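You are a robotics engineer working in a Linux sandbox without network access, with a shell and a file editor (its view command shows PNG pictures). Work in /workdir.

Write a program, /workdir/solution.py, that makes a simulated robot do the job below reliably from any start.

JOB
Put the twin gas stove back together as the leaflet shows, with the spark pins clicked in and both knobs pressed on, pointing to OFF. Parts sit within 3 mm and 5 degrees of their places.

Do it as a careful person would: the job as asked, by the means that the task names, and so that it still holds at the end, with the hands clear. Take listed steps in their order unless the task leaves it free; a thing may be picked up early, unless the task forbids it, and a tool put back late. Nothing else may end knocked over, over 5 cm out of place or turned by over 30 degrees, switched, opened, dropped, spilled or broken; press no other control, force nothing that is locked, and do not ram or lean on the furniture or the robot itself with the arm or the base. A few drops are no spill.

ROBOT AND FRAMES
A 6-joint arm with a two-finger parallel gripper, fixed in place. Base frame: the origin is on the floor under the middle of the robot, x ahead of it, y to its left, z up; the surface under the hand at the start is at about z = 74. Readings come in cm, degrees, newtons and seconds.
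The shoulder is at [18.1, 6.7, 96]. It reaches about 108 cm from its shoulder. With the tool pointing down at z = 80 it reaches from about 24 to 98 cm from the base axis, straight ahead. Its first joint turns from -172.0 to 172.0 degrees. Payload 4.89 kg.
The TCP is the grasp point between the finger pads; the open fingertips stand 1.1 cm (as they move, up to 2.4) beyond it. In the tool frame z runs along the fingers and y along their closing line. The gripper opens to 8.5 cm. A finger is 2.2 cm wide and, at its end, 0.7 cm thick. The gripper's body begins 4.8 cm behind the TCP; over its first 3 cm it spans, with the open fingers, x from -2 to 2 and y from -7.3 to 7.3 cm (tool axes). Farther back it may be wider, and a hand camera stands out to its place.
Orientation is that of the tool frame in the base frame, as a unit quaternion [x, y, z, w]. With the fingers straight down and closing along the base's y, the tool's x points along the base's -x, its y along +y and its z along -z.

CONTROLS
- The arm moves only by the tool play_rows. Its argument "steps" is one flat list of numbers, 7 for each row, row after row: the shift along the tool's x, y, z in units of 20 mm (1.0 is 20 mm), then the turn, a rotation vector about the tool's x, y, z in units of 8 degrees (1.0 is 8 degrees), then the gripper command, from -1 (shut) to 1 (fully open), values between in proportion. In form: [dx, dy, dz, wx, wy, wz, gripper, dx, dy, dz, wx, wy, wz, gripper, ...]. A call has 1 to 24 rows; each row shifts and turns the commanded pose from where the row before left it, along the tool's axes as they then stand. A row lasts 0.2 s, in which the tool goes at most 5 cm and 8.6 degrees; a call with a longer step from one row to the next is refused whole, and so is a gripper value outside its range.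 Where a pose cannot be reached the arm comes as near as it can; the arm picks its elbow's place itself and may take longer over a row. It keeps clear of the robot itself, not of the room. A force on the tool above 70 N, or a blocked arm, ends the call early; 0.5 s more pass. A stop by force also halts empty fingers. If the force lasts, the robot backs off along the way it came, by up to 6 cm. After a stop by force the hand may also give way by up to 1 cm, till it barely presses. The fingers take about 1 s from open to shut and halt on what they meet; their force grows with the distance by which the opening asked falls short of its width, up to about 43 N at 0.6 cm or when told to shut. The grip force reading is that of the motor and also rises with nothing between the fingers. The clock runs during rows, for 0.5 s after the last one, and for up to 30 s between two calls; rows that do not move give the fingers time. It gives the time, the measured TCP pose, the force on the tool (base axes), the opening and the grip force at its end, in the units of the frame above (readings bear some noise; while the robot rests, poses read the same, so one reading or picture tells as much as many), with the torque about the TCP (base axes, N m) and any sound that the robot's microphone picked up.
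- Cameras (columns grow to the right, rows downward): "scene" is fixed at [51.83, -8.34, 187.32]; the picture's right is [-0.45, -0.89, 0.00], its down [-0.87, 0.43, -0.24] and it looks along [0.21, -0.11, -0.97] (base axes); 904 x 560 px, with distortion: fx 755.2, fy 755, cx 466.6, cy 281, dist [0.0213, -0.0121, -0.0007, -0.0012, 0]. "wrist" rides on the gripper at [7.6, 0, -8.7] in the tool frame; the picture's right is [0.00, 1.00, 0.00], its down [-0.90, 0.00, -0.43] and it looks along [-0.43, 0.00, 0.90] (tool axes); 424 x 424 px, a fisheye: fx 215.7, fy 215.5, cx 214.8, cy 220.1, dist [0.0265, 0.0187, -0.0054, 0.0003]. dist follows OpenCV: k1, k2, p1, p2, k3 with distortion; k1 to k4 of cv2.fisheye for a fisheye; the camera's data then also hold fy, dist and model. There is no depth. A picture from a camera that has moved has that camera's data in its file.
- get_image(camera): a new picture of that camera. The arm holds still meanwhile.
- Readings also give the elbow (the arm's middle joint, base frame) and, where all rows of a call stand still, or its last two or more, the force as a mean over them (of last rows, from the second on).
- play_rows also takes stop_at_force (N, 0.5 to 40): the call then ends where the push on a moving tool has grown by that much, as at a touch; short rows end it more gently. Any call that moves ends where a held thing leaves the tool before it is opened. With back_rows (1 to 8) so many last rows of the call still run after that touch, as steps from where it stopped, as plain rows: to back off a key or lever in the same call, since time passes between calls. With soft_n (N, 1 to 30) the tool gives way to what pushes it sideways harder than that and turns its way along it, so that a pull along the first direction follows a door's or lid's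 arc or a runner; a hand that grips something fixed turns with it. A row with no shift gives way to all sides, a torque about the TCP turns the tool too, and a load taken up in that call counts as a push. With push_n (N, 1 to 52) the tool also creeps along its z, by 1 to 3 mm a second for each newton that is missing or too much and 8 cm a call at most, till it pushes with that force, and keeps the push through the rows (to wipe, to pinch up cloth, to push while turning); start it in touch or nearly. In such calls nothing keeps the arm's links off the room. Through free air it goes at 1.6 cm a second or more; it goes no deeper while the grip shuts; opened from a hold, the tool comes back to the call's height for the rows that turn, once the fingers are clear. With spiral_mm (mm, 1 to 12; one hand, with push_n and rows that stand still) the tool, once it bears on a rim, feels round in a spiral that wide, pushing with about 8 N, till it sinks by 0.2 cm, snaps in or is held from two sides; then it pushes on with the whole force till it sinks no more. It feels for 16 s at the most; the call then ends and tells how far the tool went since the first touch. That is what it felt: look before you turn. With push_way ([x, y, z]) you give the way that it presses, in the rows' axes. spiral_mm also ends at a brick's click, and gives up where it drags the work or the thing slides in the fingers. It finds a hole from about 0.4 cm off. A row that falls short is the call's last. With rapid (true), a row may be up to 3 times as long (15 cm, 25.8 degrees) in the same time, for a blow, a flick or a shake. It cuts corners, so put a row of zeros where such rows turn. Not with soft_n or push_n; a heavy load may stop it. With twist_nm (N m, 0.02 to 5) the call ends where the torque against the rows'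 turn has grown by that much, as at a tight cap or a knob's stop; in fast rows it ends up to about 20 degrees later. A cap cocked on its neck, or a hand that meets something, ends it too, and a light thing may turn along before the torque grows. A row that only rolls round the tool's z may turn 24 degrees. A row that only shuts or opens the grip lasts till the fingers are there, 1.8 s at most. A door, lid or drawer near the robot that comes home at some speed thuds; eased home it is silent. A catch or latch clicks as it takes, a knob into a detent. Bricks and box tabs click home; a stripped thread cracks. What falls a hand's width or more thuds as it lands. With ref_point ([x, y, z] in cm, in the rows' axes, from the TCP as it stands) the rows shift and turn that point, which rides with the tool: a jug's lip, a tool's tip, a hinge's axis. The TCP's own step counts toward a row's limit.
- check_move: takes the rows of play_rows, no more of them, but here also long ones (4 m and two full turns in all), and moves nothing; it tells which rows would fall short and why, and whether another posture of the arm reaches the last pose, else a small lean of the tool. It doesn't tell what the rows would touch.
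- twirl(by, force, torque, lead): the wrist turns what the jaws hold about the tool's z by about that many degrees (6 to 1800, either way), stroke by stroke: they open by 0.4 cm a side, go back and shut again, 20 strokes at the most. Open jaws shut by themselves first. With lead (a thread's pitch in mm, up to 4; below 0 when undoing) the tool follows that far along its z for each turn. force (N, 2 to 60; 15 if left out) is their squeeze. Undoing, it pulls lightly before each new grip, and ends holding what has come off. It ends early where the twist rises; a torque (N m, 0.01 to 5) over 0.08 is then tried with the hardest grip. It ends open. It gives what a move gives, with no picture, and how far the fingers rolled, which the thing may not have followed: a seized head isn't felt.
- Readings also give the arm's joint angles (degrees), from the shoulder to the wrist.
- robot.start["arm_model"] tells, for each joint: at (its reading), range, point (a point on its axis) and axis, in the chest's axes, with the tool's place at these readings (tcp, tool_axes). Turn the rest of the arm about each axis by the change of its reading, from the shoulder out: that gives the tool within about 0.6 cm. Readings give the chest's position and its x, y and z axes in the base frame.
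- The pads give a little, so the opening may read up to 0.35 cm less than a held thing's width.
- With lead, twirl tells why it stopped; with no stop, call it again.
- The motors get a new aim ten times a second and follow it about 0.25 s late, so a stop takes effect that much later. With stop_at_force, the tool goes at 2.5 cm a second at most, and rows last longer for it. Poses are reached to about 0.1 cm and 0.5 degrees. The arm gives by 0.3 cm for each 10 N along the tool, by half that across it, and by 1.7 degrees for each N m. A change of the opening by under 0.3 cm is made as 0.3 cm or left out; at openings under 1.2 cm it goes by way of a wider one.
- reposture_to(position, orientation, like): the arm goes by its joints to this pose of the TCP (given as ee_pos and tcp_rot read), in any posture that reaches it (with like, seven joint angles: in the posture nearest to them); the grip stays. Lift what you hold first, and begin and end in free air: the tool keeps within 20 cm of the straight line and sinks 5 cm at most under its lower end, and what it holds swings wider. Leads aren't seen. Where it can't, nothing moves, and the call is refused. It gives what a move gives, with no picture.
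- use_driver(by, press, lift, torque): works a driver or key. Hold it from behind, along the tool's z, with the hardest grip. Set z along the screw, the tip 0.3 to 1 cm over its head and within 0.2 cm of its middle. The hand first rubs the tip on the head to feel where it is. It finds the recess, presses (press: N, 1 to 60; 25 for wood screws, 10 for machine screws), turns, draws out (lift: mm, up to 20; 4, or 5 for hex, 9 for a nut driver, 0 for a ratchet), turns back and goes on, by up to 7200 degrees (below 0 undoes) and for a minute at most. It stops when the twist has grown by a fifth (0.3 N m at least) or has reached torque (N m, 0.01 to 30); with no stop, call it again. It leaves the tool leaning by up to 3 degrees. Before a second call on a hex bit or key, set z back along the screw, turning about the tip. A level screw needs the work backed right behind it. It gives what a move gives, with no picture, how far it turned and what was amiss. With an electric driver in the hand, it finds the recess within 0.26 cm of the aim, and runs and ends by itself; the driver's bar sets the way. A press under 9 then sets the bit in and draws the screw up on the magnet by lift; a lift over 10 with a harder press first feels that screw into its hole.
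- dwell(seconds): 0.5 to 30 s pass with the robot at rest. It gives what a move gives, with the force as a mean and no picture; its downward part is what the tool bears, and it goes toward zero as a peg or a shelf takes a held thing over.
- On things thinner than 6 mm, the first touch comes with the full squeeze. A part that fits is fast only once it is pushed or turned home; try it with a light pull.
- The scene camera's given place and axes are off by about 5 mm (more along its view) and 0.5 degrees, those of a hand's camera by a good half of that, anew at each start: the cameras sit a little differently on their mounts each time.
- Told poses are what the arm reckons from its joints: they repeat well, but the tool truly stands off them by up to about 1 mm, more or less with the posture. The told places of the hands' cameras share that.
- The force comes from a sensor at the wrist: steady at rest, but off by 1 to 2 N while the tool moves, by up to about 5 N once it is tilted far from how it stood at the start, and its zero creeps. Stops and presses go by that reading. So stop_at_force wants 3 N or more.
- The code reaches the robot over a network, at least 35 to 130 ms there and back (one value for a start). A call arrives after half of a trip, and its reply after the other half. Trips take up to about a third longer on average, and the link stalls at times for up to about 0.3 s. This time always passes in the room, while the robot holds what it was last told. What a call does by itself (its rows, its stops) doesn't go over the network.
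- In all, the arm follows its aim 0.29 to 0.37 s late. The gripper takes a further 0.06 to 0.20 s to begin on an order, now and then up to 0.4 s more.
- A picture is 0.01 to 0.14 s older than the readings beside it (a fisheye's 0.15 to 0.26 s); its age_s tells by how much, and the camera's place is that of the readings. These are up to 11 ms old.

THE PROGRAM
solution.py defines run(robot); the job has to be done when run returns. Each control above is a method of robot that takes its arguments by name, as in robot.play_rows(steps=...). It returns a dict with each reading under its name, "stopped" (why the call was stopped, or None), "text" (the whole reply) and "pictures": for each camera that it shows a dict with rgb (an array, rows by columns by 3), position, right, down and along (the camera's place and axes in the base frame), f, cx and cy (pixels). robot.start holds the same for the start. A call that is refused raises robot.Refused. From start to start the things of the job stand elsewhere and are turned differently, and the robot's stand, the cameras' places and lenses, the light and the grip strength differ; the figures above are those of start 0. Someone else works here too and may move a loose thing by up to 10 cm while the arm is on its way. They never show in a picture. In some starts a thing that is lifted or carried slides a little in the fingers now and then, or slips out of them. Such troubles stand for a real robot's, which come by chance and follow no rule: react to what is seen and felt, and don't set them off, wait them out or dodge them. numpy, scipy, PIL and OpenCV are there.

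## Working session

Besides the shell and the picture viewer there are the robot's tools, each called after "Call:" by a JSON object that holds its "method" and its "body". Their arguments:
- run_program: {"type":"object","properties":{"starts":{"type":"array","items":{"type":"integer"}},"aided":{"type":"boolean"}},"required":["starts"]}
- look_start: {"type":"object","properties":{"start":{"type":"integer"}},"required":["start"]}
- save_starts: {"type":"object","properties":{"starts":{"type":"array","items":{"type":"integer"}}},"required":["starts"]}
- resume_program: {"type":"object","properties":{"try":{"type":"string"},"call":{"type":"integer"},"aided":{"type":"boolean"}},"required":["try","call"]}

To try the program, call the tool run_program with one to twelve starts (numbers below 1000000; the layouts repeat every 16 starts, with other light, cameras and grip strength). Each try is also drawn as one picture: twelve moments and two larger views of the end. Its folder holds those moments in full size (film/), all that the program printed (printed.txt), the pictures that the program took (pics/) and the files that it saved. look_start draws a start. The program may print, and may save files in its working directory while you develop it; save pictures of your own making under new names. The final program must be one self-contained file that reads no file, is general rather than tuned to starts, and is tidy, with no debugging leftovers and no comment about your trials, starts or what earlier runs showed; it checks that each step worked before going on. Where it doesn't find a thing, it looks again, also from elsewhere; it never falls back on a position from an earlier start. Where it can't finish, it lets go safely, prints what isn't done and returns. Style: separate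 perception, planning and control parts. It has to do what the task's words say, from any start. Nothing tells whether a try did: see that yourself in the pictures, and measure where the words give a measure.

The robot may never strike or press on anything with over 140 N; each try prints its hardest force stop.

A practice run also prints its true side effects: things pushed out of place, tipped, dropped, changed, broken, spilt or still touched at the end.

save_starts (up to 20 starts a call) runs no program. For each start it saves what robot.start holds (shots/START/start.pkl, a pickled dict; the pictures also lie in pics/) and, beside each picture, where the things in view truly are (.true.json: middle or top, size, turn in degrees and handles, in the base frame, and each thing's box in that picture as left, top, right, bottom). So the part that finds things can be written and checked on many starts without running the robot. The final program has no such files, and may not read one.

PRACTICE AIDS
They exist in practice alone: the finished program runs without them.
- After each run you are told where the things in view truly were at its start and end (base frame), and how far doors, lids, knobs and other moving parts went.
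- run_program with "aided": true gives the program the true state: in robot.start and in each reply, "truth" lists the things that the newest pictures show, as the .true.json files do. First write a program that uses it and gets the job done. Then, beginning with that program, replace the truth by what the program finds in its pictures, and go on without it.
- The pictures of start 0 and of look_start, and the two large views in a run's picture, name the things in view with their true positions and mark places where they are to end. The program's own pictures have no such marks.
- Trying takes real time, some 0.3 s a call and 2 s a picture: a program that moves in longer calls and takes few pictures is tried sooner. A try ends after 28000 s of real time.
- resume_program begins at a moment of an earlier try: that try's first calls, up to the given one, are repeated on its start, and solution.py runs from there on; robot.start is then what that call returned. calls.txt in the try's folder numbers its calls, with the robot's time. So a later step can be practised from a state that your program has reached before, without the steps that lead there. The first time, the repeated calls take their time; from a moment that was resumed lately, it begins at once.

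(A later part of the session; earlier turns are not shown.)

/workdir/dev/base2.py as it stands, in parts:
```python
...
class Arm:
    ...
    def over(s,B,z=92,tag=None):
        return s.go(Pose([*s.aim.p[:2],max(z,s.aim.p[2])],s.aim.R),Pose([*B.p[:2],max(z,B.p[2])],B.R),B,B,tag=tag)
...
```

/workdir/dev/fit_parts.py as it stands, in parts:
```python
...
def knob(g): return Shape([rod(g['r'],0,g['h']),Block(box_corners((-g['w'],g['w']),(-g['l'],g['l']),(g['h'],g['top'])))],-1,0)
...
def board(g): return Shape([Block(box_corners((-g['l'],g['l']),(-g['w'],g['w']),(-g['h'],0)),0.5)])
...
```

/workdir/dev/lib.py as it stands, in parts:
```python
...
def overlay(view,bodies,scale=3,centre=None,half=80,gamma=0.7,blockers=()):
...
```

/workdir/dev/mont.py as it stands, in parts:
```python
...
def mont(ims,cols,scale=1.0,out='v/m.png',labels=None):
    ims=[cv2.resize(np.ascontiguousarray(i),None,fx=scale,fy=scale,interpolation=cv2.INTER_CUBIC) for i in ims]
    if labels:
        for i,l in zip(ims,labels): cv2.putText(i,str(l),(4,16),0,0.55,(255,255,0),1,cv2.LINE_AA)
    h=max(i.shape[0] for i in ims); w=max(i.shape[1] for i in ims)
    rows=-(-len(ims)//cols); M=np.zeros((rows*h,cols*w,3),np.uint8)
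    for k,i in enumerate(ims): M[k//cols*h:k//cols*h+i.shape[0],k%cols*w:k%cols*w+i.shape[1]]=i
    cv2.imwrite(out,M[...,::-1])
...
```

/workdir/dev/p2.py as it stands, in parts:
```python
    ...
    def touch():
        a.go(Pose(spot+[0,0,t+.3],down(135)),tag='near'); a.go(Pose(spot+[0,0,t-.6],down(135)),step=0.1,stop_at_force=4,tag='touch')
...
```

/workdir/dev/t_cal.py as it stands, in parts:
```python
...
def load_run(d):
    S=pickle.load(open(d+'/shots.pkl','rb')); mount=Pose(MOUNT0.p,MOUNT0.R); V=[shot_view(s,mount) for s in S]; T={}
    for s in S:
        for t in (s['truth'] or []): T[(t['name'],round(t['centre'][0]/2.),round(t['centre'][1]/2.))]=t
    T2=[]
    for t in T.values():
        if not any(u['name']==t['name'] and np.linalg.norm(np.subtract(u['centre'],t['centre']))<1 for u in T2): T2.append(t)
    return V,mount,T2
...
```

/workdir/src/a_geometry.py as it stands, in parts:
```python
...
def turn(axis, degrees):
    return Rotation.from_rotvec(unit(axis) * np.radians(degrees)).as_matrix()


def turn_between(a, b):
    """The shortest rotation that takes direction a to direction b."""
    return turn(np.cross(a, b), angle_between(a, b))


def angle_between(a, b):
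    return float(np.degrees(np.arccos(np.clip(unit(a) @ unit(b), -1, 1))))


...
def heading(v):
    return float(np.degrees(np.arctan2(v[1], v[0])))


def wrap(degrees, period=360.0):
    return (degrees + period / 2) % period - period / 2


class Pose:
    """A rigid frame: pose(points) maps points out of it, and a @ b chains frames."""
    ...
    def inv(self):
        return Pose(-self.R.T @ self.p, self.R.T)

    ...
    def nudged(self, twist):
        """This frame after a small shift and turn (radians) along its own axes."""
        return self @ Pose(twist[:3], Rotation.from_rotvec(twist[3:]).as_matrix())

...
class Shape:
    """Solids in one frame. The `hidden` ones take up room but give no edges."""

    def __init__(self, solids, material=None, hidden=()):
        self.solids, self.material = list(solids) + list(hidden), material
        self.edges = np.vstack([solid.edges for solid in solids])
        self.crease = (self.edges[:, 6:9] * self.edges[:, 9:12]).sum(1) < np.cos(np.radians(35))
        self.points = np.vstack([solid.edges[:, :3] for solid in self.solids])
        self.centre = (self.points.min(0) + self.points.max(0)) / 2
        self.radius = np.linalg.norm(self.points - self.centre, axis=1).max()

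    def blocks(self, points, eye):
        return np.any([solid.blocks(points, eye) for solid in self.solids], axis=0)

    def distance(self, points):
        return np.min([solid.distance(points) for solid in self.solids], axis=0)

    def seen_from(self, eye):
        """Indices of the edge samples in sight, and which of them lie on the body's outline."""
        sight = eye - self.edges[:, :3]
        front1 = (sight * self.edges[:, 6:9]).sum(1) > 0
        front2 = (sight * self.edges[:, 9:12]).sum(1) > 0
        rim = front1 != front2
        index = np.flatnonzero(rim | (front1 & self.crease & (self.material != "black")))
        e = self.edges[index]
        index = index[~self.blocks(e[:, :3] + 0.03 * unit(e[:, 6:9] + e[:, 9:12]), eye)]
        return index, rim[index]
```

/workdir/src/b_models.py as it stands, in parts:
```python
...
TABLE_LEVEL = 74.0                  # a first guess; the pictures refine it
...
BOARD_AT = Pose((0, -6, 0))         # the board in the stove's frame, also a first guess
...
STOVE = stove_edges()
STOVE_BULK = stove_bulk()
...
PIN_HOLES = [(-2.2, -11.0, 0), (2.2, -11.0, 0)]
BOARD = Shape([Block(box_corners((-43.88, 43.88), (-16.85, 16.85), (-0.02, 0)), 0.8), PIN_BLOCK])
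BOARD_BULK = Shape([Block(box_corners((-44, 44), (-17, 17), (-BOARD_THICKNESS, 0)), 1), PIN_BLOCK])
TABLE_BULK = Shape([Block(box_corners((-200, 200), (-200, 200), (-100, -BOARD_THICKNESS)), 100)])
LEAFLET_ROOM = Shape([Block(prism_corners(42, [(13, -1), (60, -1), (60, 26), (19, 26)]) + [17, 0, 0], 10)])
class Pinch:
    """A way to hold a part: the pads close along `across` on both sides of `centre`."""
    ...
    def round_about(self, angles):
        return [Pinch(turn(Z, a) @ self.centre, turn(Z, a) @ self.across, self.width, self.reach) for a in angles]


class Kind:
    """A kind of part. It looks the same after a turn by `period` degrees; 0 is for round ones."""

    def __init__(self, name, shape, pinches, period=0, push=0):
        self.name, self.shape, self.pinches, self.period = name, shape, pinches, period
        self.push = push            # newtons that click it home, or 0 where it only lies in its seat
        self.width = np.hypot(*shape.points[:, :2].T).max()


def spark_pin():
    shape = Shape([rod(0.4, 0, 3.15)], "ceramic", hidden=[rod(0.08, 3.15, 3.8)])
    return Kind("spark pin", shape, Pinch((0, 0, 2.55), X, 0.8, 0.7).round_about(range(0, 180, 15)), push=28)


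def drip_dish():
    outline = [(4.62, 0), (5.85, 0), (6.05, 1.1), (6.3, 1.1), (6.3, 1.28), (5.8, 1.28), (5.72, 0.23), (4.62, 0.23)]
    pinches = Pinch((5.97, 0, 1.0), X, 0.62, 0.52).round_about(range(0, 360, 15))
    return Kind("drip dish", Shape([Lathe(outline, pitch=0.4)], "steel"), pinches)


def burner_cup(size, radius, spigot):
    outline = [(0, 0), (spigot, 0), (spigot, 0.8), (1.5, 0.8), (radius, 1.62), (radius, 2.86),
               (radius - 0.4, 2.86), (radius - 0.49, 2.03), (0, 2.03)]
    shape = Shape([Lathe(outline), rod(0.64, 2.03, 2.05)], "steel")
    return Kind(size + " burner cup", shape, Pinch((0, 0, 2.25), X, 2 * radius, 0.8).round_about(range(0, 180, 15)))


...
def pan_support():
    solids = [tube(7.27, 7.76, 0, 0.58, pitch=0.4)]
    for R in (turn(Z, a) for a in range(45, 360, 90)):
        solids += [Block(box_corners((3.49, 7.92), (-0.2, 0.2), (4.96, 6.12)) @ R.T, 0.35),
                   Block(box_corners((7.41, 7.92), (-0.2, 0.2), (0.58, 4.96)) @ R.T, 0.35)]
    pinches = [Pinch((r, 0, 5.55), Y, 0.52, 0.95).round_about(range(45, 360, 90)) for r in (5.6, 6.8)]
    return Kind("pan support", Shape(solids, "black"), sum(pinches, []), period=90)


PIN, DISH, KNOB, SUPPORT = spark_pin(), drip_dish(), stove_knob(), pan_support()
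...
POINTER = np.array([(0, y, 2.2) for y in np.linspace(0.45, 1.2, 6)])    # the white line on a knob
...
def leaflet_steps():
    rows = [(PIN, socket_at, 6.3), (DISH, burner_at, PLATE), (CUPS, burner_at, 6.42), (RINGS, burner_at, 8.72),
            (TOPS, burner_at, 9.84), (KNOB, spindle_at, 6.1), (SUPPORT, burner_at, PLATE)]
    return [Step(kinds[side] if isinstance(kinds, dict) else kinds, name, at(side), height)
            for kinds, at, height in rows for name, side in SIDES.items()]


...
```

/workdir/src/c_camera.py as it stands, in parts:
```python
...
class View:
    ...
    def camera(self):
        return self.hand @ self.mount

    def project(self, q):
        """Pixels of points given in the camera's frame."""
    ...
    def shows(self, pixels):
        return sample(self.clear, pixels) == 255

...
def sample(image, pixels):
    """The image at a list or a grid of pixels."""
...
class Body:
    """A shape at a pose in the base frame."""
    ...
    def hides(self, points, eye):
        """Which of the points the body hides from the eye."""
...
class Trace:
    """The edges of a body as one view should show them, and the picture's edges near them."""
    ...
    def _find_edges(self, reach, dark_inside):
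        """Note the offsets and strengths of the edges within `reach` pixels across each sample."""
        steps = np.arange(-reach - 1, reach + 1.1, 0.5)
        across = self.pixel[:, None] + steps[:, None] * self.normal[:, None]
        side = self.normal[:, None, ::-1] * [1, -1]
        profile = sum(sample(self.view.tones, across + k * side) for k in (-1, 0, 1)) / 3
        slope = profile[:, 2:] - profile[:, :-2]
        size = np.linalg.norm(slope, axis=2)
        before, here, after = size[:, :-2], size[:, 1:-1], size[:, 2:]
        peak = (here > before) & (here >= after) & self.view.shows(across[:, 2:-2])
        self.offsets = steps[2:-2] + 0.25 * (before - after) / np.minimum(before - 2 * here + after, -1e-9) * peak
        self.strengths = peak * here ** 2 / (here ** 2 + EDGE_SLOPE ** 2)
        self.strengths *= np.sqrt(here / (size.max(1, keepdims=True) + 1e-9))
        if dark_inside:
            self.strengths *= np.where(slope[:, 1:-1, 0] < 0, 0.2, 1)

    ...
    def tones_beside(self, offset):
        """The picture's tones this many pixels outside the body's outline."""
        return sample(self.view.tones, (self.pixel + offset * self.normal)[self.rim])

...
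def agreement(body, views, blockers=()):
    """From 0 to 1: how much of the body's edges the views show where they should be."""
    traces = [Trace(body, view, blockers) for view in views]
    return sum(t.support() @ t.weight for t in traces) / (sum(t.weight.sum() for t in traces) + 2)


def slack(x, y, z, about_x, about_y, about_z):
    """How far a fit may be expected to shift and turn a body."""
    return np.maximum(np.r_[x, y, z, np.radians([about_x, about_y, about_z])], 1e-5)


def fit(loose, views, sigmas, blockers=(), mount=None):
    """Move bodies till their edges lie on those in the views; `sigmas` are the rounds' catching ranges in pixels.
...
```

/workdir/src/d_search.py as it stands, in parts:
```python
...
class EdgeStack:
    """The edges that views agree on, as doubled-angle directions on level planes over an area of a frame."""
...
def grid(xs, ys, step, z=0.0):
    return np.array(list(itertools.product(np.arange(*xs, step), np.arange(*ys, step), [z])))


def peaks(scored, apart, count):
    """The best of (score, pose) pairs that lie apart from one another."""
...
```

```bash
cd /workdir && cat > src/e_scene.py <<'E'


# ======================================================================================
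# Perception: the stove and its parts
# ======================================================================================

SEEN = 0.52             # likeness from which a part counts as seen
CELL = 0.25


class Part(Body):
    """A part of the stove. `step` is the line of the leaflet that it fulfils, once it does."""

    def __init__(self, kind, pose):
        super().__init__(kind.shape, pose)
        self.kind, self.step = kind, None

    def clashes(self, other):
        """Whether both are readings of one and the same thing."""
        near = np.linalg.norm(self.centre - other.centre) < max(min(self.kind.width, other.kind.width), 1.0)
        return near and (self.kind is other.kind or other.step is None)


def best_views(body, views, count=5):
    """The views that show the body largest."""
    def worth(view):
        q = view.camera.inv(body.pose(body.shape.points[::20]))
        return (view.shows(view.project(q)) * q[:, 2] / (q ** 2).sum(1)).mean()
    return sorted(views, key=worth, reverse=True)[:count]


def likeness(part, views, blockers):
    """From 0 to 1: how well the views show this part at its pose, by edges and by colour."""
    traces = [Trace(part, view, blockers) for view in views]
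    inside, outside = (np.vstack([trace.tones_beside(offset) for trace in traces]) for offset in (-2, 2.5))
    if not len(inside):
        return 0.0
    yellow, dark = np.median(inside[:, 1:].sum(1)) > 0.42, np.median(outside[:, 0] - inside[:, 0]) > 0.25
    fitting = yellow == (part.shape.material == "brass") and (dark or part.shape.material != "black")
    return agreement(part, views, blockers) * (1 if fitting else 0.7)


def pointer_lead(knob, views):
    """How much more clearly the white line shows where the knob's pose has it than on the other end."""
    lead = 0.0
    for view, end in itertools.product(views, (-1, 1)):
        if (view.camera.p - knob.centre) @ knob.pose.axis > 5:
            pixels = np.array([view.pixels(knob.pose(POINTER * (1, end, 1) + x * X)) for x in (-0.35, -0.1, 0, 0.1, 0.35)])
            bright = sample(view.tones, pixels)[..., 0].mean(1)
            if view.shows(pixels).all():
                lead += end * max(bright[1:4].max() - max(bright[0], bright[4]), 0)
    return lead


def heights_under(points, bodies):
    """The height of the bodies' uppermost surface at each point's place."""
    low, eye = points.copy(), points.mean(0) + 1e4 * Z
    low[:, 2] = TABLE_LEVEL - 2
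    for step in 16 / 2 ** np.arange(1, 10):
        low[:, 2] += step * np.any([body.hides(low + step * Z, eye) for body in bodies], axis=0)
    return low[:, 2]


class Terrain:
    """What parts can lie on: a map of heights over an area of a level frame."""

    def __init__(self, bodies, frame, low, high):
        self.low = np.array(low[:2], float)
        self.places = grid((low[0], high[0]), (low[1], high[1]), CELL)
        heights = heights_under(frame(self.places), bodies) - frame.p[2]
        self.heights = heights.reshape(len(np.unique(self.places[:, 0])), -1).astype(np.float32)

    def downhill(self, blur):
        smooth = cv2.GaussianBlur(self.heights, (0, 0), blur / CELL)
        return -np.stack(np.gradient(smooth, CELL), -1).reshape(-1, 2)

    def rest(self, shape, R, places):
        """The places, each at the height where the turned shape comes to touch."""
        points = shape.points @ R.T
        points = points[points[:, 2] < points[:, 2].min() + 2]
        cells = ((places[:, :2] - self.low) / CELL).round().astype(int)
        heights = np.full(len(places), -np.inf)
        for point in points[::len(points) // 40 + 1]:
            at = np.ravel_multi_index((cells + (point[:2] / CELL).round().astype(int)).T, self.heights.shape, mode="clip")
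            heights = np.maximum(heights, self.heights.ravel()[at] - point[2])
        return np.c_[places[:, :2], heights]

    def lies(self, kind, tumbled):
        """Pairs of a turn and the places where a part may lie so: upright, down a step, or fallen over."""
        yaws = range(0, min(kind.period, 180), 8 if kind.width > 4 else 30) or [0]
        downhill = self.downhill(kind.width / 2)
        least = np.maximum(0.94 * np.linalg.norm(downhill, axis=1), 0.25 / kind.width)
        tilts = [(Pose().R, self.places)] + [(turn(X, 180), self.places)] * tumbled
        for way in (turn(Z, angle)[:, 0] for angle in range(0, 360, 30)):
            sloping = self.places[downhill @ way[:2] > least]
            tilts += [(turn(np.cross(Z, way), tilt), sloping) for tilt in kind.slants]
            tilts += [(turn(np.cross(Z, way), tilt), self.places) for tilt in kind.topples if tumbled]
        return [(tilt @ turn(Z, yaw), places) for tilt, places in tilts for yaw in yaws if len(places)]


class Scene:
    """What is known of the workplace."""

    def __init__(self, stove_pose):
        self.stove, self.board = Body(STOVE, stove_pose), Body(BOARD, stove_pose @ BOARD_AT)
        self.parts = []

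    def bodies(self, but=None):
        """All that hides things or bears them."""
        return [Body(STOVE_BULK, self.stove.pose), Body(BOARD_BULK, self.board.pose), Body(TABLE_BULK, self.board.pose)] \
            + [part for part in self.parts if part is not but]

    def blockers(self, but=None):
        return [self.stove, self.board] + [part for part in self.parts if part is not but]

    def obstacles(self, but=None):
        return self.bodies(but) + [Body(LEAFLET_ROOM, self.stove.pose)]

    def loose(self, kind):
        return [part for part in self.parts if part.kind is kind and part.step is None]

    def fit_stove(self, views, sigmas, mount=None):
        """Correct the stove's and the board's poses. Tells how well the stove agrees with the views."""
        fit([(body, body.pose, slack(1.5, 1.5, 1, 0, 0, 3)) for body in (self.stove, self.board)],
            views, sigmas, [self.stove] + self.parts, mount)
        return agreement(self.stove, views, self.parts)

    def settle(self, part, views):
        """Fit a roughly placed part to the views. Tells its likeness."""
        views, blockers = best_views(part, views), self.blockers(but=part)
        spin = 12 if part.kind.period else 0
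        for sigmas in ((3, 2), (1.5, 1, 0.8)):
            fit([(part, Pose(part.centre, part.pose.R), slack(0.5, 0.5, 0.3, 8, 8, spin))], views, sigmas, blockers)
        score = likeness(part, views, blockers)
        if part.pose.tilt < 8 and score > SEEN - 0.1:
            flat = Part(part.kind, Pose(part.pose.p, turn_between(part.pose.axis, Z) @ part.pose.R))
            foot = flat.pose(flat.shape.points[flat.shape.points[:, 2] < 0.01])
            flat.pose.p[2] = heights_under(foot, self.bodies(but=part)).max()
            if abs(flat.pose.p[2] - part.pose.p[2]) < 0.4:
                fit([(flat, flat.pose, slack(0.3, 0.3, 0, 0, 0, spin))], views, (1.5, 1, 0.8), blockers)
                if likeness(flat, views, blockers) > score - 0.05:
                    part.pose = flat.pose
        if part.kind is KNOB and pointer_lead(part, views) < 0:
            part.pose = part.pose @ Pose(R=turn(Z, 180))
        return score

    def search(self, kinds, views, low=(-58, -30), high=(58, 30), tumbled=False):
        """Look for one part of each listed kind in an area of the board's frame. Returns those found."""
        frame, sightings = self.board.pose, []
        terrain = Terrain(self.bodies(), frame, low, high)
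        top = terrain.heights.max() + 6.6 if tumbled else 6.8
        stack = EdgeStack(views, frame, (*low, -1.6), (*high, top), (CELL, CELL, 0.4))
        for kind in dict.fromkeys(kinds):
            scored = []
            for R, places in terrain.lies(kind, tumbled):
                places = terrain.rest(kind.shape, R, places)
                scores = stack.score([Body(kind.shape, Pose(R=R))], places, 60)
                scored += [(scores[i], Pose(places[i], R)) for i in np.argsort(scores)[-100:]]
            guesses = [pose for _, pose in peaks(scored, lambda a, b: np.linalg.norm(a.p - b.p) > 1.2
                                                 or angle_between(a.axis, b.axis) > 50, 6 + 6 * tumbled)]
            for pose in guesses + [Pose(hole) for hole in PIN_HOLES if kind is PIN]:
                part = Part(kind, frame @ pose)
                sightings.append((self.settle(part, views), part))
        wanted, found = list(kinds), []
        for score, part in sorted(sightings, key=lambda pair: -pair[0]):
            print("SIGHT", part.kind.name, round(score, 2), frame.inv(part.centre), round(part.pose.tilt)) if VERBOSE else None
            if score > SEEN and part.kind in wanted and not any(part.clashes(other) for other in self.parts):
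                wanted.remove(part.kind)
                found.append(part)
                self.parts.append(part); part.score = score
        return found
VERBOSE = False
E
python - <<'E'
import re
s=open('/workdir/src/b_models.py').read()
s=s.replace('''    def __init__(self, name, shape, pinches, period=0, push=0):
        self.name, self.shape, self.pinches, self.period = name, shape, pinches, period
        self.push = push            # newtons that click it home, or 0 where it only lies in its seat
        self.width = np.hypot(*shape.points[:, :2].T).max()
''','''    def __init__(self, name, shape, pinches, period=0, push=0, slants=(28, 44), topples=(90,)):
        self.name, self.shape, self.pinches, self.period = name, shape, pinches, period
        self.push = push            # newtons that click it home, or 0 where it only lies in its seat
        self.slants = slants        # its tilts where it lies down a step
        self.topples = topples      # its tilts where it has fallen over on level ground
        self.width = np.hypot(*shape.points[:, :2].T).max()
''')
s=s.replace('''round_about(range(0, 180, 15)), push=28)''','''round_about(range(0, 180, 15)), push=28, slants=())''')
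s=s.replace('''"steel"), pinches)


def burner_cup''','''"steel"), pinches, slants=(9, 20), topples=())


def burner_cup''')
s=s.replace('''    return Kind(size + " burner cup", shape, Pinch((0, 0, 2.25), X, 2 * radius, 0.8).round_about(range(0, 180, 15)))''','''    pinches = Pinch((0, 0, 2.25), X, 2 * radius, 0.8).round_about(range(0, 180, 15))
    return Kind(size + " burner cup", shape, pinches, topples=(45, 90))''')
s=s.replace('''sum(pinches, []), period=90)''','''sum(pinches, []), period=90, slants=(8, 20), topples=())''')
open('/workdir/src/b_models.py','w').write(s)
E
cat > dev/t_scene.py <<'E'
from t_cal import *
def load(d):
    V,mount,T=load_run(d); c=pickle.load(open(d+'/cal.pkl','rb')); mount.p,mount.R=c[0],c[1]
    sc=Scene(Pose(c[2],c[3])); sc.board.pose=Pose(c[4],c[5]); return V,T,sc,mount
if __name__=='__main__':
  for d in sorted(glob.glob('runs/01[12]_*'))[int(sys.argv[1])::int(sys.argv[2])]:
    V,T,sc,mount=load(d); t=time.time()
    F=sc.search([s.kind for s in leaflet_steps()],V); line=''
    for p in sorted(F,key=lambda p:p.kind.name):
        near=min(T,key=lambda t:np.linalg.norm(p.centre-t['centre'])); e=np.linalg.norm(p.centre-near['centre'])
        n=p.kind.name.split(); line+=f" {n[0][0]}{n[-1][0]}{'' if near['name']==p.kind.name else '!!!'} {p.score:.2f} e{e:.2f}"+(f" t{p.pose.tilt:.0f}/{near['tilt']}" if p.pose.tilt>.5 or near['tilt']>.5 else '')
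        if p.kind.period: line+=f" y{wrap(heading(p.pose.R[:,0])-near['yaw'],p.kind.period):.0f}"
        if p.kind is KNOB: line+=f" L{pointer_lead(p,best_views(p,V)):.1f}"
        line+=' |'
    print(d[-2:],f'{time.time()-t:.0f}s',len(F),line,flush=True)
    pickle.dump([(p.kind.name,p.pose.p,p.pose.R) for p in F],open(d+'/parts.pkl','wb'))
E
(python dev/t_scene.py 0 2 &  python dev/t_scene.py 1 2; wait)
```

```text
16 33s 14  dd 0.69 e0.06 | dd 0.67 e0.03 | lc 0.61 e0.04 | lt 0.78 e0.12 | lr 0.79 e0.05 | ps 0.86 e0.13 y0 | ps 0.79 e0.12 y0 | sc 0.70 e0.06 | st 0.76 e0.14 | sr 0.71 e0.08 | sp 0.72 e0.17 t2/0 | sp 0.71 e0.21 t4/0 | sk 0.76 e0.10 y1 L3.9 | sk 0.75 e0.10 y-1 L2.9 |
17 36s 14  dd 0.70 e0.14 | dd 0.62 e0.14 | lc 0.65 e0.08 | lt 0.77 e0.10 | lr 0.78 e0.15 t1/0 | ps 0.86 e0.17 t7/7 y0 | ps 0.83 e0.18 y0 | sc 0.72 e0.11 | st 0.87 e0.13 | sr 0.75 e0.12 | sp 0.73 e0.11 | sp 0.69 e0.24 t5/0 | sk 0.76 e0.08 y-0 L3.1 | sk 0.76 e0.13 y1 L4.0 |
19 32s 14  dd 0.73 e0.03 | dd 0.59 e0.58 t6/10 | lc 0.60 e0.05 | lt 0.60 e0.33 t25/32 | lr 0.80 e0.08 | ps 0.85 e0.09 y0 | ps 0.81 e0.10 y0 | sc 0.72 e0.04 | st 0.71 e0.10 | sr 0.76 e0.02 | sp 0.74 e0.23 t5/0 | sp 0.70 e0.23 t5/0 | sk 0.81 e0.11 y1 L2.2 | sk 0.75 e0.07 y-0 L3.5 |
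20 33s 14  dd 0.72 e0.03 | dd 0.54 e0.54 t2/9 | lc 0.65 e0.05 | lt 0.74 e0.09 | lr 0.79 e0.08 | ps 0.83 e0.14 t7/7 y1 | ps 0.82 e0.12 y0 | sc 0.71 e0.04 | st 0.85 e0.09 | sr 0.70 e0.08 | sp 0.72 e0.15 t3/0 | sp 0.70 e0.14 t1/0 | sk 0.83 e0.09 y0 L2.5 | sk 0.80 e0.10 y1 L3.2 |
21 32s 14  dd 0.72 e0.15 | dd 0.71 e0.10 | lc 0.61 e0.10 | lt 0.86 e0.18 | lr 0.77 e0.11 | ps 0.85 e0.19 t7/6 y0 | ps 0.82 e0.17 y0 | sc 0.71 e0.11 | st 0.65 e0.40 t34/42 | sr 0.72 e0.09 | sp 0.70 e0.28 t4/0 | sp 0.70 e0.26 t3/0 | sk 0.78 e0.26 t30/31 y4 L1.5 | sk 0.73 e0.31 t31/32 y4 L1.2 |
22 32s 14  dd 0.72 e0.05 | dd 0.60 e0.78 t5/9 | lc 0.66 e0.03 | lt 0.74 e0.09 | lr 0.78 e0.08 | ps 0.87 e0.17 t6/6 y-0 | ps 0.83 e0.12 y0 | sc 0.73 e0.07 | st 0.76 e0.10 | sr 0.76 e0.07 | sp 0.78 e0.12 t2/0 | sp 0.74 e0.16 t2/0 | sk 0.83 e0.06 y0 L3.8 | sk 0.71 e0.25 t8/0 y6 L0.6 |
23 32s 14  dd 0.71 e0.07 | dd 0.54 e0.41 t3/9 | lc 0.69 e0.15 | lt 0.84 e0.18 | lr 0.79 e0.10 | ps 0.86 e0.25 y-0 | ps 0.81 e0.17 y0 | sc 0.72 e0.10 | st 0.82 e0.15 | sr 0.75 e0.11 | sp 0.74 e0.23 t6/0 | sp 0.69 e0.24 t3/0 | sk 0.83 e0.08 y1 L4.3 | sk 0.76 e0.15 t28/28 y-1 L3.2 |
25 31s 14  dd 0.66 e0.06 | dd 0.64 e0.07 | lc 0.59 e0.05 | lt 0.76 e0.09 | lr 0.74 e0.11 t1/0 | ps 0.84 e0.05 y0 | ps 0.78 e0.06 y-0 | sc 0.65 e0.05 | st 0.63 e0.21 t36/40 | sr 0.67 e0.16 t30/30 | sp 0.74 e0.15 t2/0 | sp 0.70 e0.23 t5/0 | sk 0.74 e0.06 y1 L3.9 | sk 0.66 e0.31 t29/33 y-2 L0.8 |
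26 31s 13  dd 0.71 e0.07 | dd 0.55 e0.39 t6/9 | lc 0.67 e0.09 | lt 0.82 e0.10 | lr 0.77 e0.18 t1/0 | ps 0.81 e0.18 t8/8 y0 | ps 0.80 e0.16 y0 | sc 0.70 e0.11 | st 0.84 e0.11 | sr 0.73 e0.11 | sp 0.73 e0.19 t2/0 | sp 0.70 e0.19 t4/0 | sk 0.81 e0.11 y1 L3.4 |
27 31s 14  dd 0.69 e0.05 | dd 0.66 e0.03 | lc 0.63 e0.04 | lt 0.68 e0.31 t30/31 | lr 0.73 e0.12 | ps 0.85 e0.10 y0 | ps 0.81 e0.09 y0 | sc 0.69 e0.03 | st 0.84 e0.11 | sr 0.70 e0.07 t34/33 | sp 0.72 e0.11 t2/0 | sp 0.70 e0.15 t3/0 | sk 0.72 e0.09 y0 L3.9 | sk 0.70 e0.05 y-0 L3.0 |
28 32s 14  dd 0.71 e0.09 | dd 0.66 e0.02 | lc 0.67 e0.05 | lt 0.84 e0.10 | lr 0.77 e0.05 | ps 0.80 e0.07 t7/7 y0 | ps 0.78 e0.11 y0 | sc 0.69 e0.07 | st 0.70 e0.26 t32/35 | sr 0.71 e0.04 | sp 0.73 e0.21 t4/0 | sp 0.70 e0.18 t4/0 | sk 0.75 e0.12 t28/26 y-0 L3.5 | sk 0.73 e0.10 y-0 L2.9 |
29 31s 14  dd 0.70 e0.17 | dd 0.69 e0.11 | lc 0.61 e0.19 | lt 0.82 e0.06 | lr 0.77 e0.15 | ps 0.84 e0.16 y-1 | ps 0.79 e0.18 y-0 | sc 0.69 e0.09 | st 0.56 e0.28 t36/48 | sr 0.75 e0.13 | sp 0.76 e0.18 t4/0 | sp 0.72 e0.19 t4/0 | sk 0.79 e0.06 t28/26 y-0 L2.5 | sk 0.78 e0.07 y-0 L3.3 |
30 32s 14  dd 0.71 e0.05 | dd 0.67 e0.03 | lc 0.63 e0.06 | lt 0.83 e0.13 | lr 0.76 e0.03 | ps 0.84 e0.07 t8/8 y0 | ps 0.82 e0.08 y0 | sc 0.77 e0.01 | st 0.83 e0.11 | sr 0.74 e0.04 | sp 0.75 e0.13 t4/0 | sp 0.74 e0.15 t5/0 | sk 0.83 e0.06 t1/0 y-0 L3.7 | sk 0.81 e0.10 y-1 L3.9 |
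31 33s 14  dd 0.73 e0.04 | dd 0.70 e0.08 | lc 0.64 e0.07 | lt 0.82 e0.22 t5/0 | lr 0.77 e0.07 | ps 0.84 e0.07 y0 | ps 0.81 e0.05 y0 | sc 0.70 e0.05 | st 0.70 e0.06 | sr 0.73 e0.06 | sp 0.75 e0.14 t4/0 | sp 0.69 e0.19 t5/0 | sk 0.80 e0.06 y0 L4.3 | sk 0.77 e0.09 t31/30 y1 L1.9 |
```

```bash
cd /workdir && cat > dev/t_over.py <<'E'
from t_scene import *
KN={s.kind.name:s.kind for s in leaflet_steps()}
def load2(d):
    V,T,sc,mount=load(d); sc.parts=[Part(KN[n],Pose(p,R)) for n,p,R in pickle.load(open(d+'/parts.pkl','rb'))]; return V,T,sc,mount
if __name__=='__main__':
  ims=[]
  for r,name,half in eval(sys.argv[1]):
    V,T,sc,mount=load2(glob.glob(f'runs/*_start{r}')[0]); p=max([p for p in sc.parts if p.kind.name==name],key=lambda p:p.pose.tilt)
    for v in best_views(p,V): ims.append(overlay(v,[p],150/half,p.centre,half,blockers=sc.blockers(p)))
  mont(ims,5,1,'v/a.png')
E
rm -f v/a.png; python dev/t_over.py "[(29,'small burner top',30),(19,'large burner top',37),(22,'drip dish',75),(20,'drip dish',75)]"
```

```text
(no output)
```

View /workdir/v/a.png

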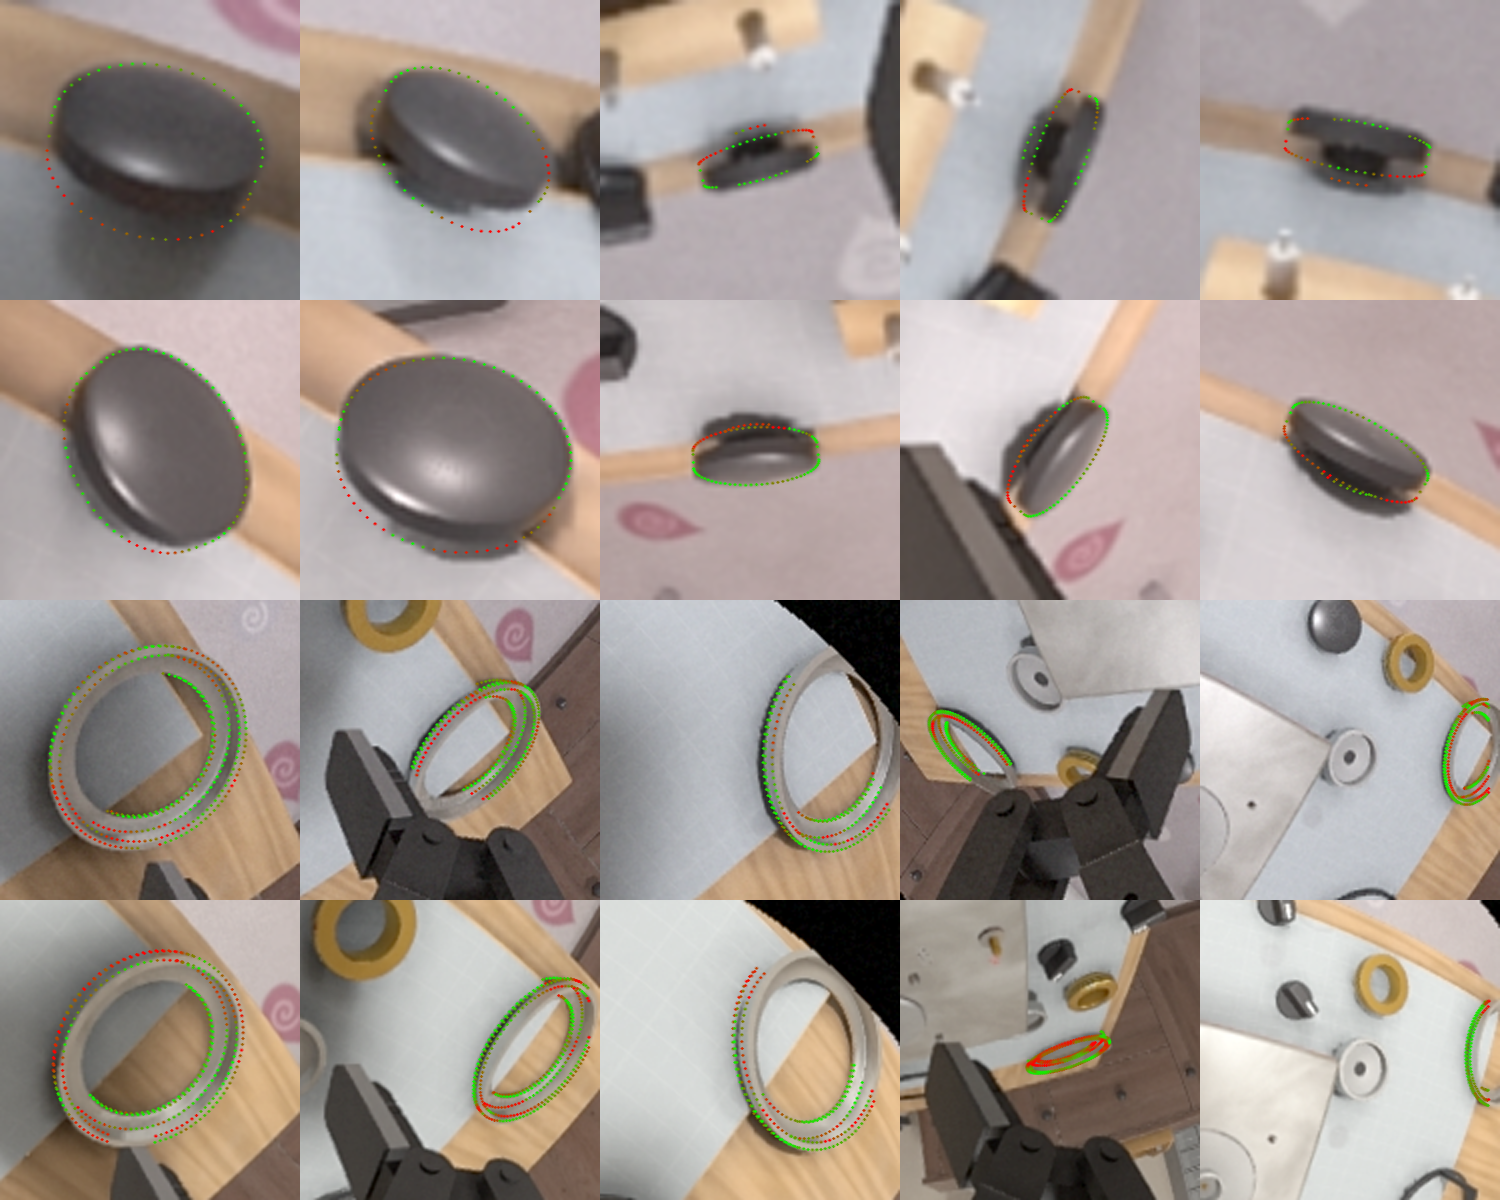

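```bash
cd /workdir && cat > dev/t_pol.py <<'E'
from t_over import *
def polish(part,views,blockers,rounds=3):
    best=likeness(part,views,blockers); spin=12 if part.kind.period else 0; n=0
    for _ in range(rounds):
        before=best; pivot=Pose(part.centre); base=part.pose; a=min(12,np.degrees(.5/part.kind.width))
        for tw in [np.zeros(6)]+[s*np.eye(6)[k]*v for k,v in ((2,.35),(3,np.radians(a)),(4,np.radians(a))) for s in (-1,1)]:
            tr=Part(part.kind,pivot.nudged(tw)@pivot.inv@base)
            fit([(tr,Pose(tr.centre,tr.pose.R),slack(.5,.5,.5,10,10,spin))],views,(2,1.5,1,.8),blockers); s=likeness(tr,views,blockers); n+=1
            if s>best: best,part.pose=s,tr.pose
        if best<before+.01: break
    return best,n
if __name__=='__main__':
 ims=[]
 for d in sorted(glob.glob('runs/01[12]_*'))[int(sys.argv[1])::int(sys.argv[2])]:
    V,T,sc,mount=load2(d)
    for p in sc.parts:
        near=min(T,key=lambda t:np.linalg.norm(p.centre-t['centre']))
        if near['tilt']<1 or p.kind is SUPPORT: continue
        W=best_views(p,V); B=sc.blockers(p); s0=likeness(p,W,B); t0=p.pose.tilt; e0=np.linalg.norm(p.centre-near['centre']); t=time.time()
        s,n=polish(p,W,B)
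        print(d[-2:],p.kind.name,f"{s0:.2f}->{s:.2f} tilt {t0:.0f}->{p.pose.tilt:.0f}/{near['tilt']} e {e0:.2f}->{np.linalg.norm(p.centre-near['centre']):.2f}",sc.board.pose.R.T@(p.centre-near['centre']),n,f'{time.time()-t:.1f}s',flush=True)
        if 'top' in p.kind.name: ims+=[overlay(v,[p],5,p.centre,30,blockers=B) for v in W]
 if ims: mont(ims,5,1,f'v/p{sys.argv[1]}.png')
E
rm -f v/p?.png; (python dev/t_pol.py 0 2 &  python dev/t_pol.py 1 2; wait)
```

```text
20 drip dish 0.54->0.54 tilt 2->2/9 e 0.54->0.61 [-0.   -0.01 -0.61] 7 1.2s
19 large burner top 0.60->0.74 tilt 25->32/32 e 0.33->0.12 [-0.06  0.06 -0.08] 14 2.1s
22 drip dish 0.60->0.60 tilt 5->5/9 e 0.78->0.85 [-0.36 -0.12 -0.76] 7 1.2s
19 drip dish 0.59->0.59 tilt 6->6/10 e 0.58->0.65 [-0.27 -0.19 -0.56] 7 1.5s
25 small flame ring 0.67->0.67 tilt 30->30/30 e 0.16->0.15 [ 0.04 -0.02 -0.15] 7 1.1s
21 stove knob 0.78->0.78 tilt 30->30/31 e 0.26->0.26 [-0.03 -0.11 -0.24] 7 0.9s
25 stove knob 0.66->0.69 tilt 29->35/33 e 0.31->0.51 [-0.02 -0.08 -0.51] 14 2.0s
21 stove knob 0.73->0.76 tilt 31->34/32 e 0.31->0.25 [-0.03 -0.08 -0.23] 14 1.7s
21 small burner top 0.65->0.66 tilt 34->33/42 e 0.40->0.37 [-0.04  0.04 -0.36] 14 2.3s
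25 small burner top 0.63->0.71 tilt 36->40/40 e 0.21->0.10 [-0.03 -0.01 -0.1 ] 21 2.8s
23 stove knob 0.76->0.76 tilt 28->28/28 e 0.15->0.15 [-0.12 -0.05 -0.08] 7 0.9s
27 small flame ring 0.68->0.68 tilt 34->34/33 e 0.07->0.06 [0.02 0.05 0.01] 7 1.0s
27 large burner top 0.68->0.68 tilt 30->30/31 e 0.31->0.31 [-0.03 -0.03 -0.3 ] 7 1.2s
23 drip dish 0.54->0.57 tilt 3->5/9 e 0.41->0.63 [-0.32 -0.15 -0.52] 14 2.3s
29 stove knob 0.79->0.79 tilt 28->27/26 e 0.06->0.05 [ 0.04  0.01 -0.03] 7 1.0s
29 small burner top 0.56->0.58 tilt 36->33/48 e 0.28->0.33 [ 0.07  0.32 -0.06] 14 2.0s
26 drip dish 0.55->0.65 tilt 6->9/9 e 0.39->0.12 [0.   0.12 0.  ] 14 2.7s
31 stove knob 0.75->0.75 tilt 31->30/30 e 0.09->0.13 [ 0.01  0.02 -0.13] 7 1.0s
28 stove knob 0.75->0.75 tilt 28->28/26 e 0.12->0.12 [ 0.02 -0.06 -0.1 ] 7 0.9s
28 small burner top 0.70->0.70 tilt 32->32/35 e 0.26->0.25 [ 0.02  0.1  -0.23] 7 1.0s
```

View /workdir/v/p0.png

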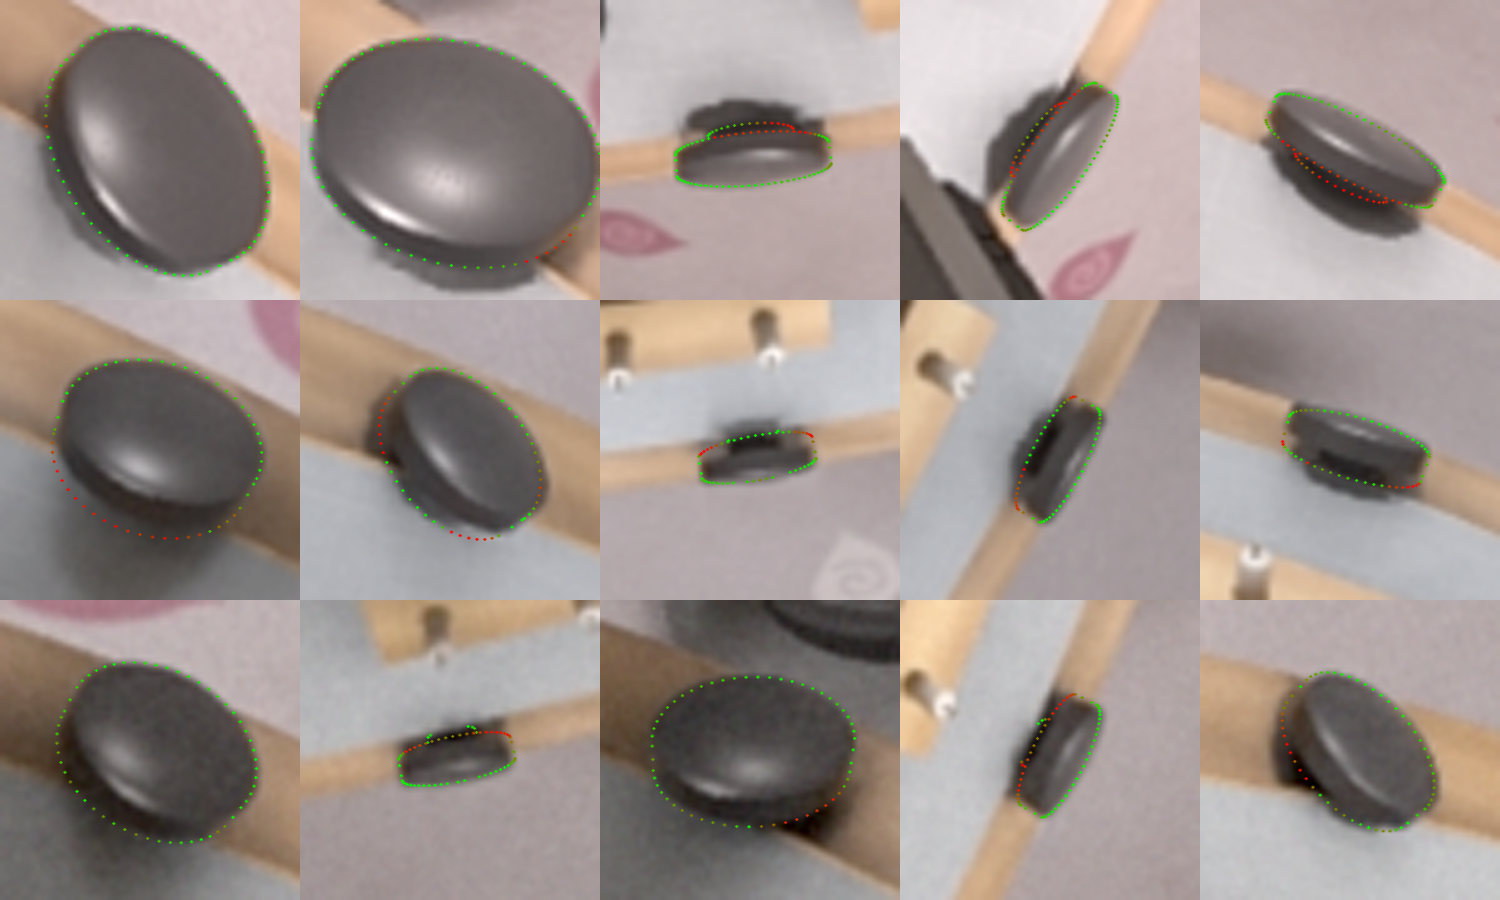

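```bash
cd /workdir && python - <<'E'
s=open('/workdir/src/a_geometry.py').read()
s=s.replace('''index = np.flatnonzero(rim | (front1 & self.crease & (self.material != "black")))''','''index = np.flatnonzero(rim | (front1 & self.crease))''')
s=s.replace('''    """Solids in one frame. The `hidden` ones take up room but give no edges."""

    def __init__(self, solids, material=None, hidden=()):''','''    """Solids in one frame. The `hidden` ones take up room but give no edges."""

    def __init__(self, solids, material=None, hidden=(), creases=True):''')
s=s.replace('''self.crease = (self.edges[:, 6:9] * self.edges[:, 9:12]).sum(1) < np.cos(np.radians(35))''','''self.crease = creases & ((self.edges[:, 6:9] * self.edges[:, 9:12]).sum(1) < np.cos(np.radians(35)))''')
open('/workdir/src/a_geometry.py','w').write(s)
s=open('/workdir/src/b_models.py').read()
s=s.replace('Shape(solids, "black"), sum(','Shape(solids, "black", creases=False), sum(')
open('/workdir/src/b_models.py','w').write(s)
s=open('/workdir/src/c_camera.py').read()
s=s.replace('np.where(slope[:, 1:-1, 0] < 0, 0.2, 1)','np.where((slope[:, 1:-1, 0] < 0) & self.rim[:, None], 0.2, 1)')
open('/workdir/src/c_camera.py','w').write(s)
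E
rm -f v/p?.png; (python dev/t_pol.py 0 2 &  python dev/t_pol.py 1 2; wait)
```

```text
20 drip dish 0.54->0.54 tilt 2->2/9 e 0.54->0.61 [-0.   -0.01 -0.61] 7 1.2s
22 drip dish 0.60->0.60 tilt 5->5/9 e 0.78->0.85 [-0.36 -0.12 -0.76] 7 1.1s
19 large burner top 0.56->0.74 tilt 25->32/32 e 0.33->0.13 [-0.06  0.07 -0.09] 14 2.4s
25 small flame ring 0.67->0.67 tilt 30->30/30 e 0.16->0.15 [ 0.04 -0.02 -0.15] 7 1.1s
19 drip dish 0.59->0.59 tilt 6->6/10 e 0.58->0.65 [-0.27 -0.19 -0.56] 7 1.4s
25 stove knob 0.63->0.66 tilt 29->32/33 e 0.31->0.26 [-0.01 -0.06 -0.25] 14 2.3s
21 stove knob 0.67->0.69 tilt 30->30/31 e 0.26->0.22 [-0.01 -0.09 -0.2 ] 14 2.1s
21 stove knob 0.66->0.69 tilt 31->31/32 e 0.31->0.22 [-0.03 -0.05 -0.21] 14 1.9s
25 small burner top 0.59->0.71 tilt 36->39/40 e 0.21->0.07 [-0.03  0.01 -0.06] 14 2.1s
27 small flame ring 0.68->0.68 tilt 34->34/33 e 0.07->0.06 [0.02 0.05 0.01] 7 1.0s
21 small burner top 0.53->0.74 tilt 34->42/42 e 0.40->0.11 [-0.04 -0.01 -0.11] 14 2.2s
27 large burner top 0.64->0.71 tilt 30->31/31 e 0.31->0.17 [-0.02 -0.   -0.16] 14 2.0s
23 stove knob 0.70->0.70 tilt 28->28/28 e 0.15->0.14 [-0.12 -0.04 -0.06] 7 1.0s
23 drip dish 0.54->0.57 tilt 3->5/9 e 0.41->0.63 [-0.32 -0.15 -0.52] 14 2.2s
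29 stove knob 0.68->0.72 tilt 28->25/26 e 0.06->0.07 [ 0.06  0.01 -0.05] 14 2.3s
26 drip dish 0.55->0.65 tilt 6->9/9 e 0.39->0.12 [0.   0.12 0.  ] 14 2.4s
29 small burner top 0.56->0.80 tilt 36->48/48 e 0.28->0.10 [0.06 0.07 0.02] 14 2.3s
28 stove knob 0.66->0.67 tilt 28->26/26 e 0.12->0.06 [ 0.02 -0.02 -0.06] 7 1.1s
31 stove knob 0.68->0.69 tilt 31->30/30 e 0.09->0.09 [-0.    0.02 -0.09] 14 2.4s
28 small burner top 0.66->0.74 tilt 32->34/35 e 0.26->0.16 [ 0.    0.11 -0.12] 14 2.1s
```

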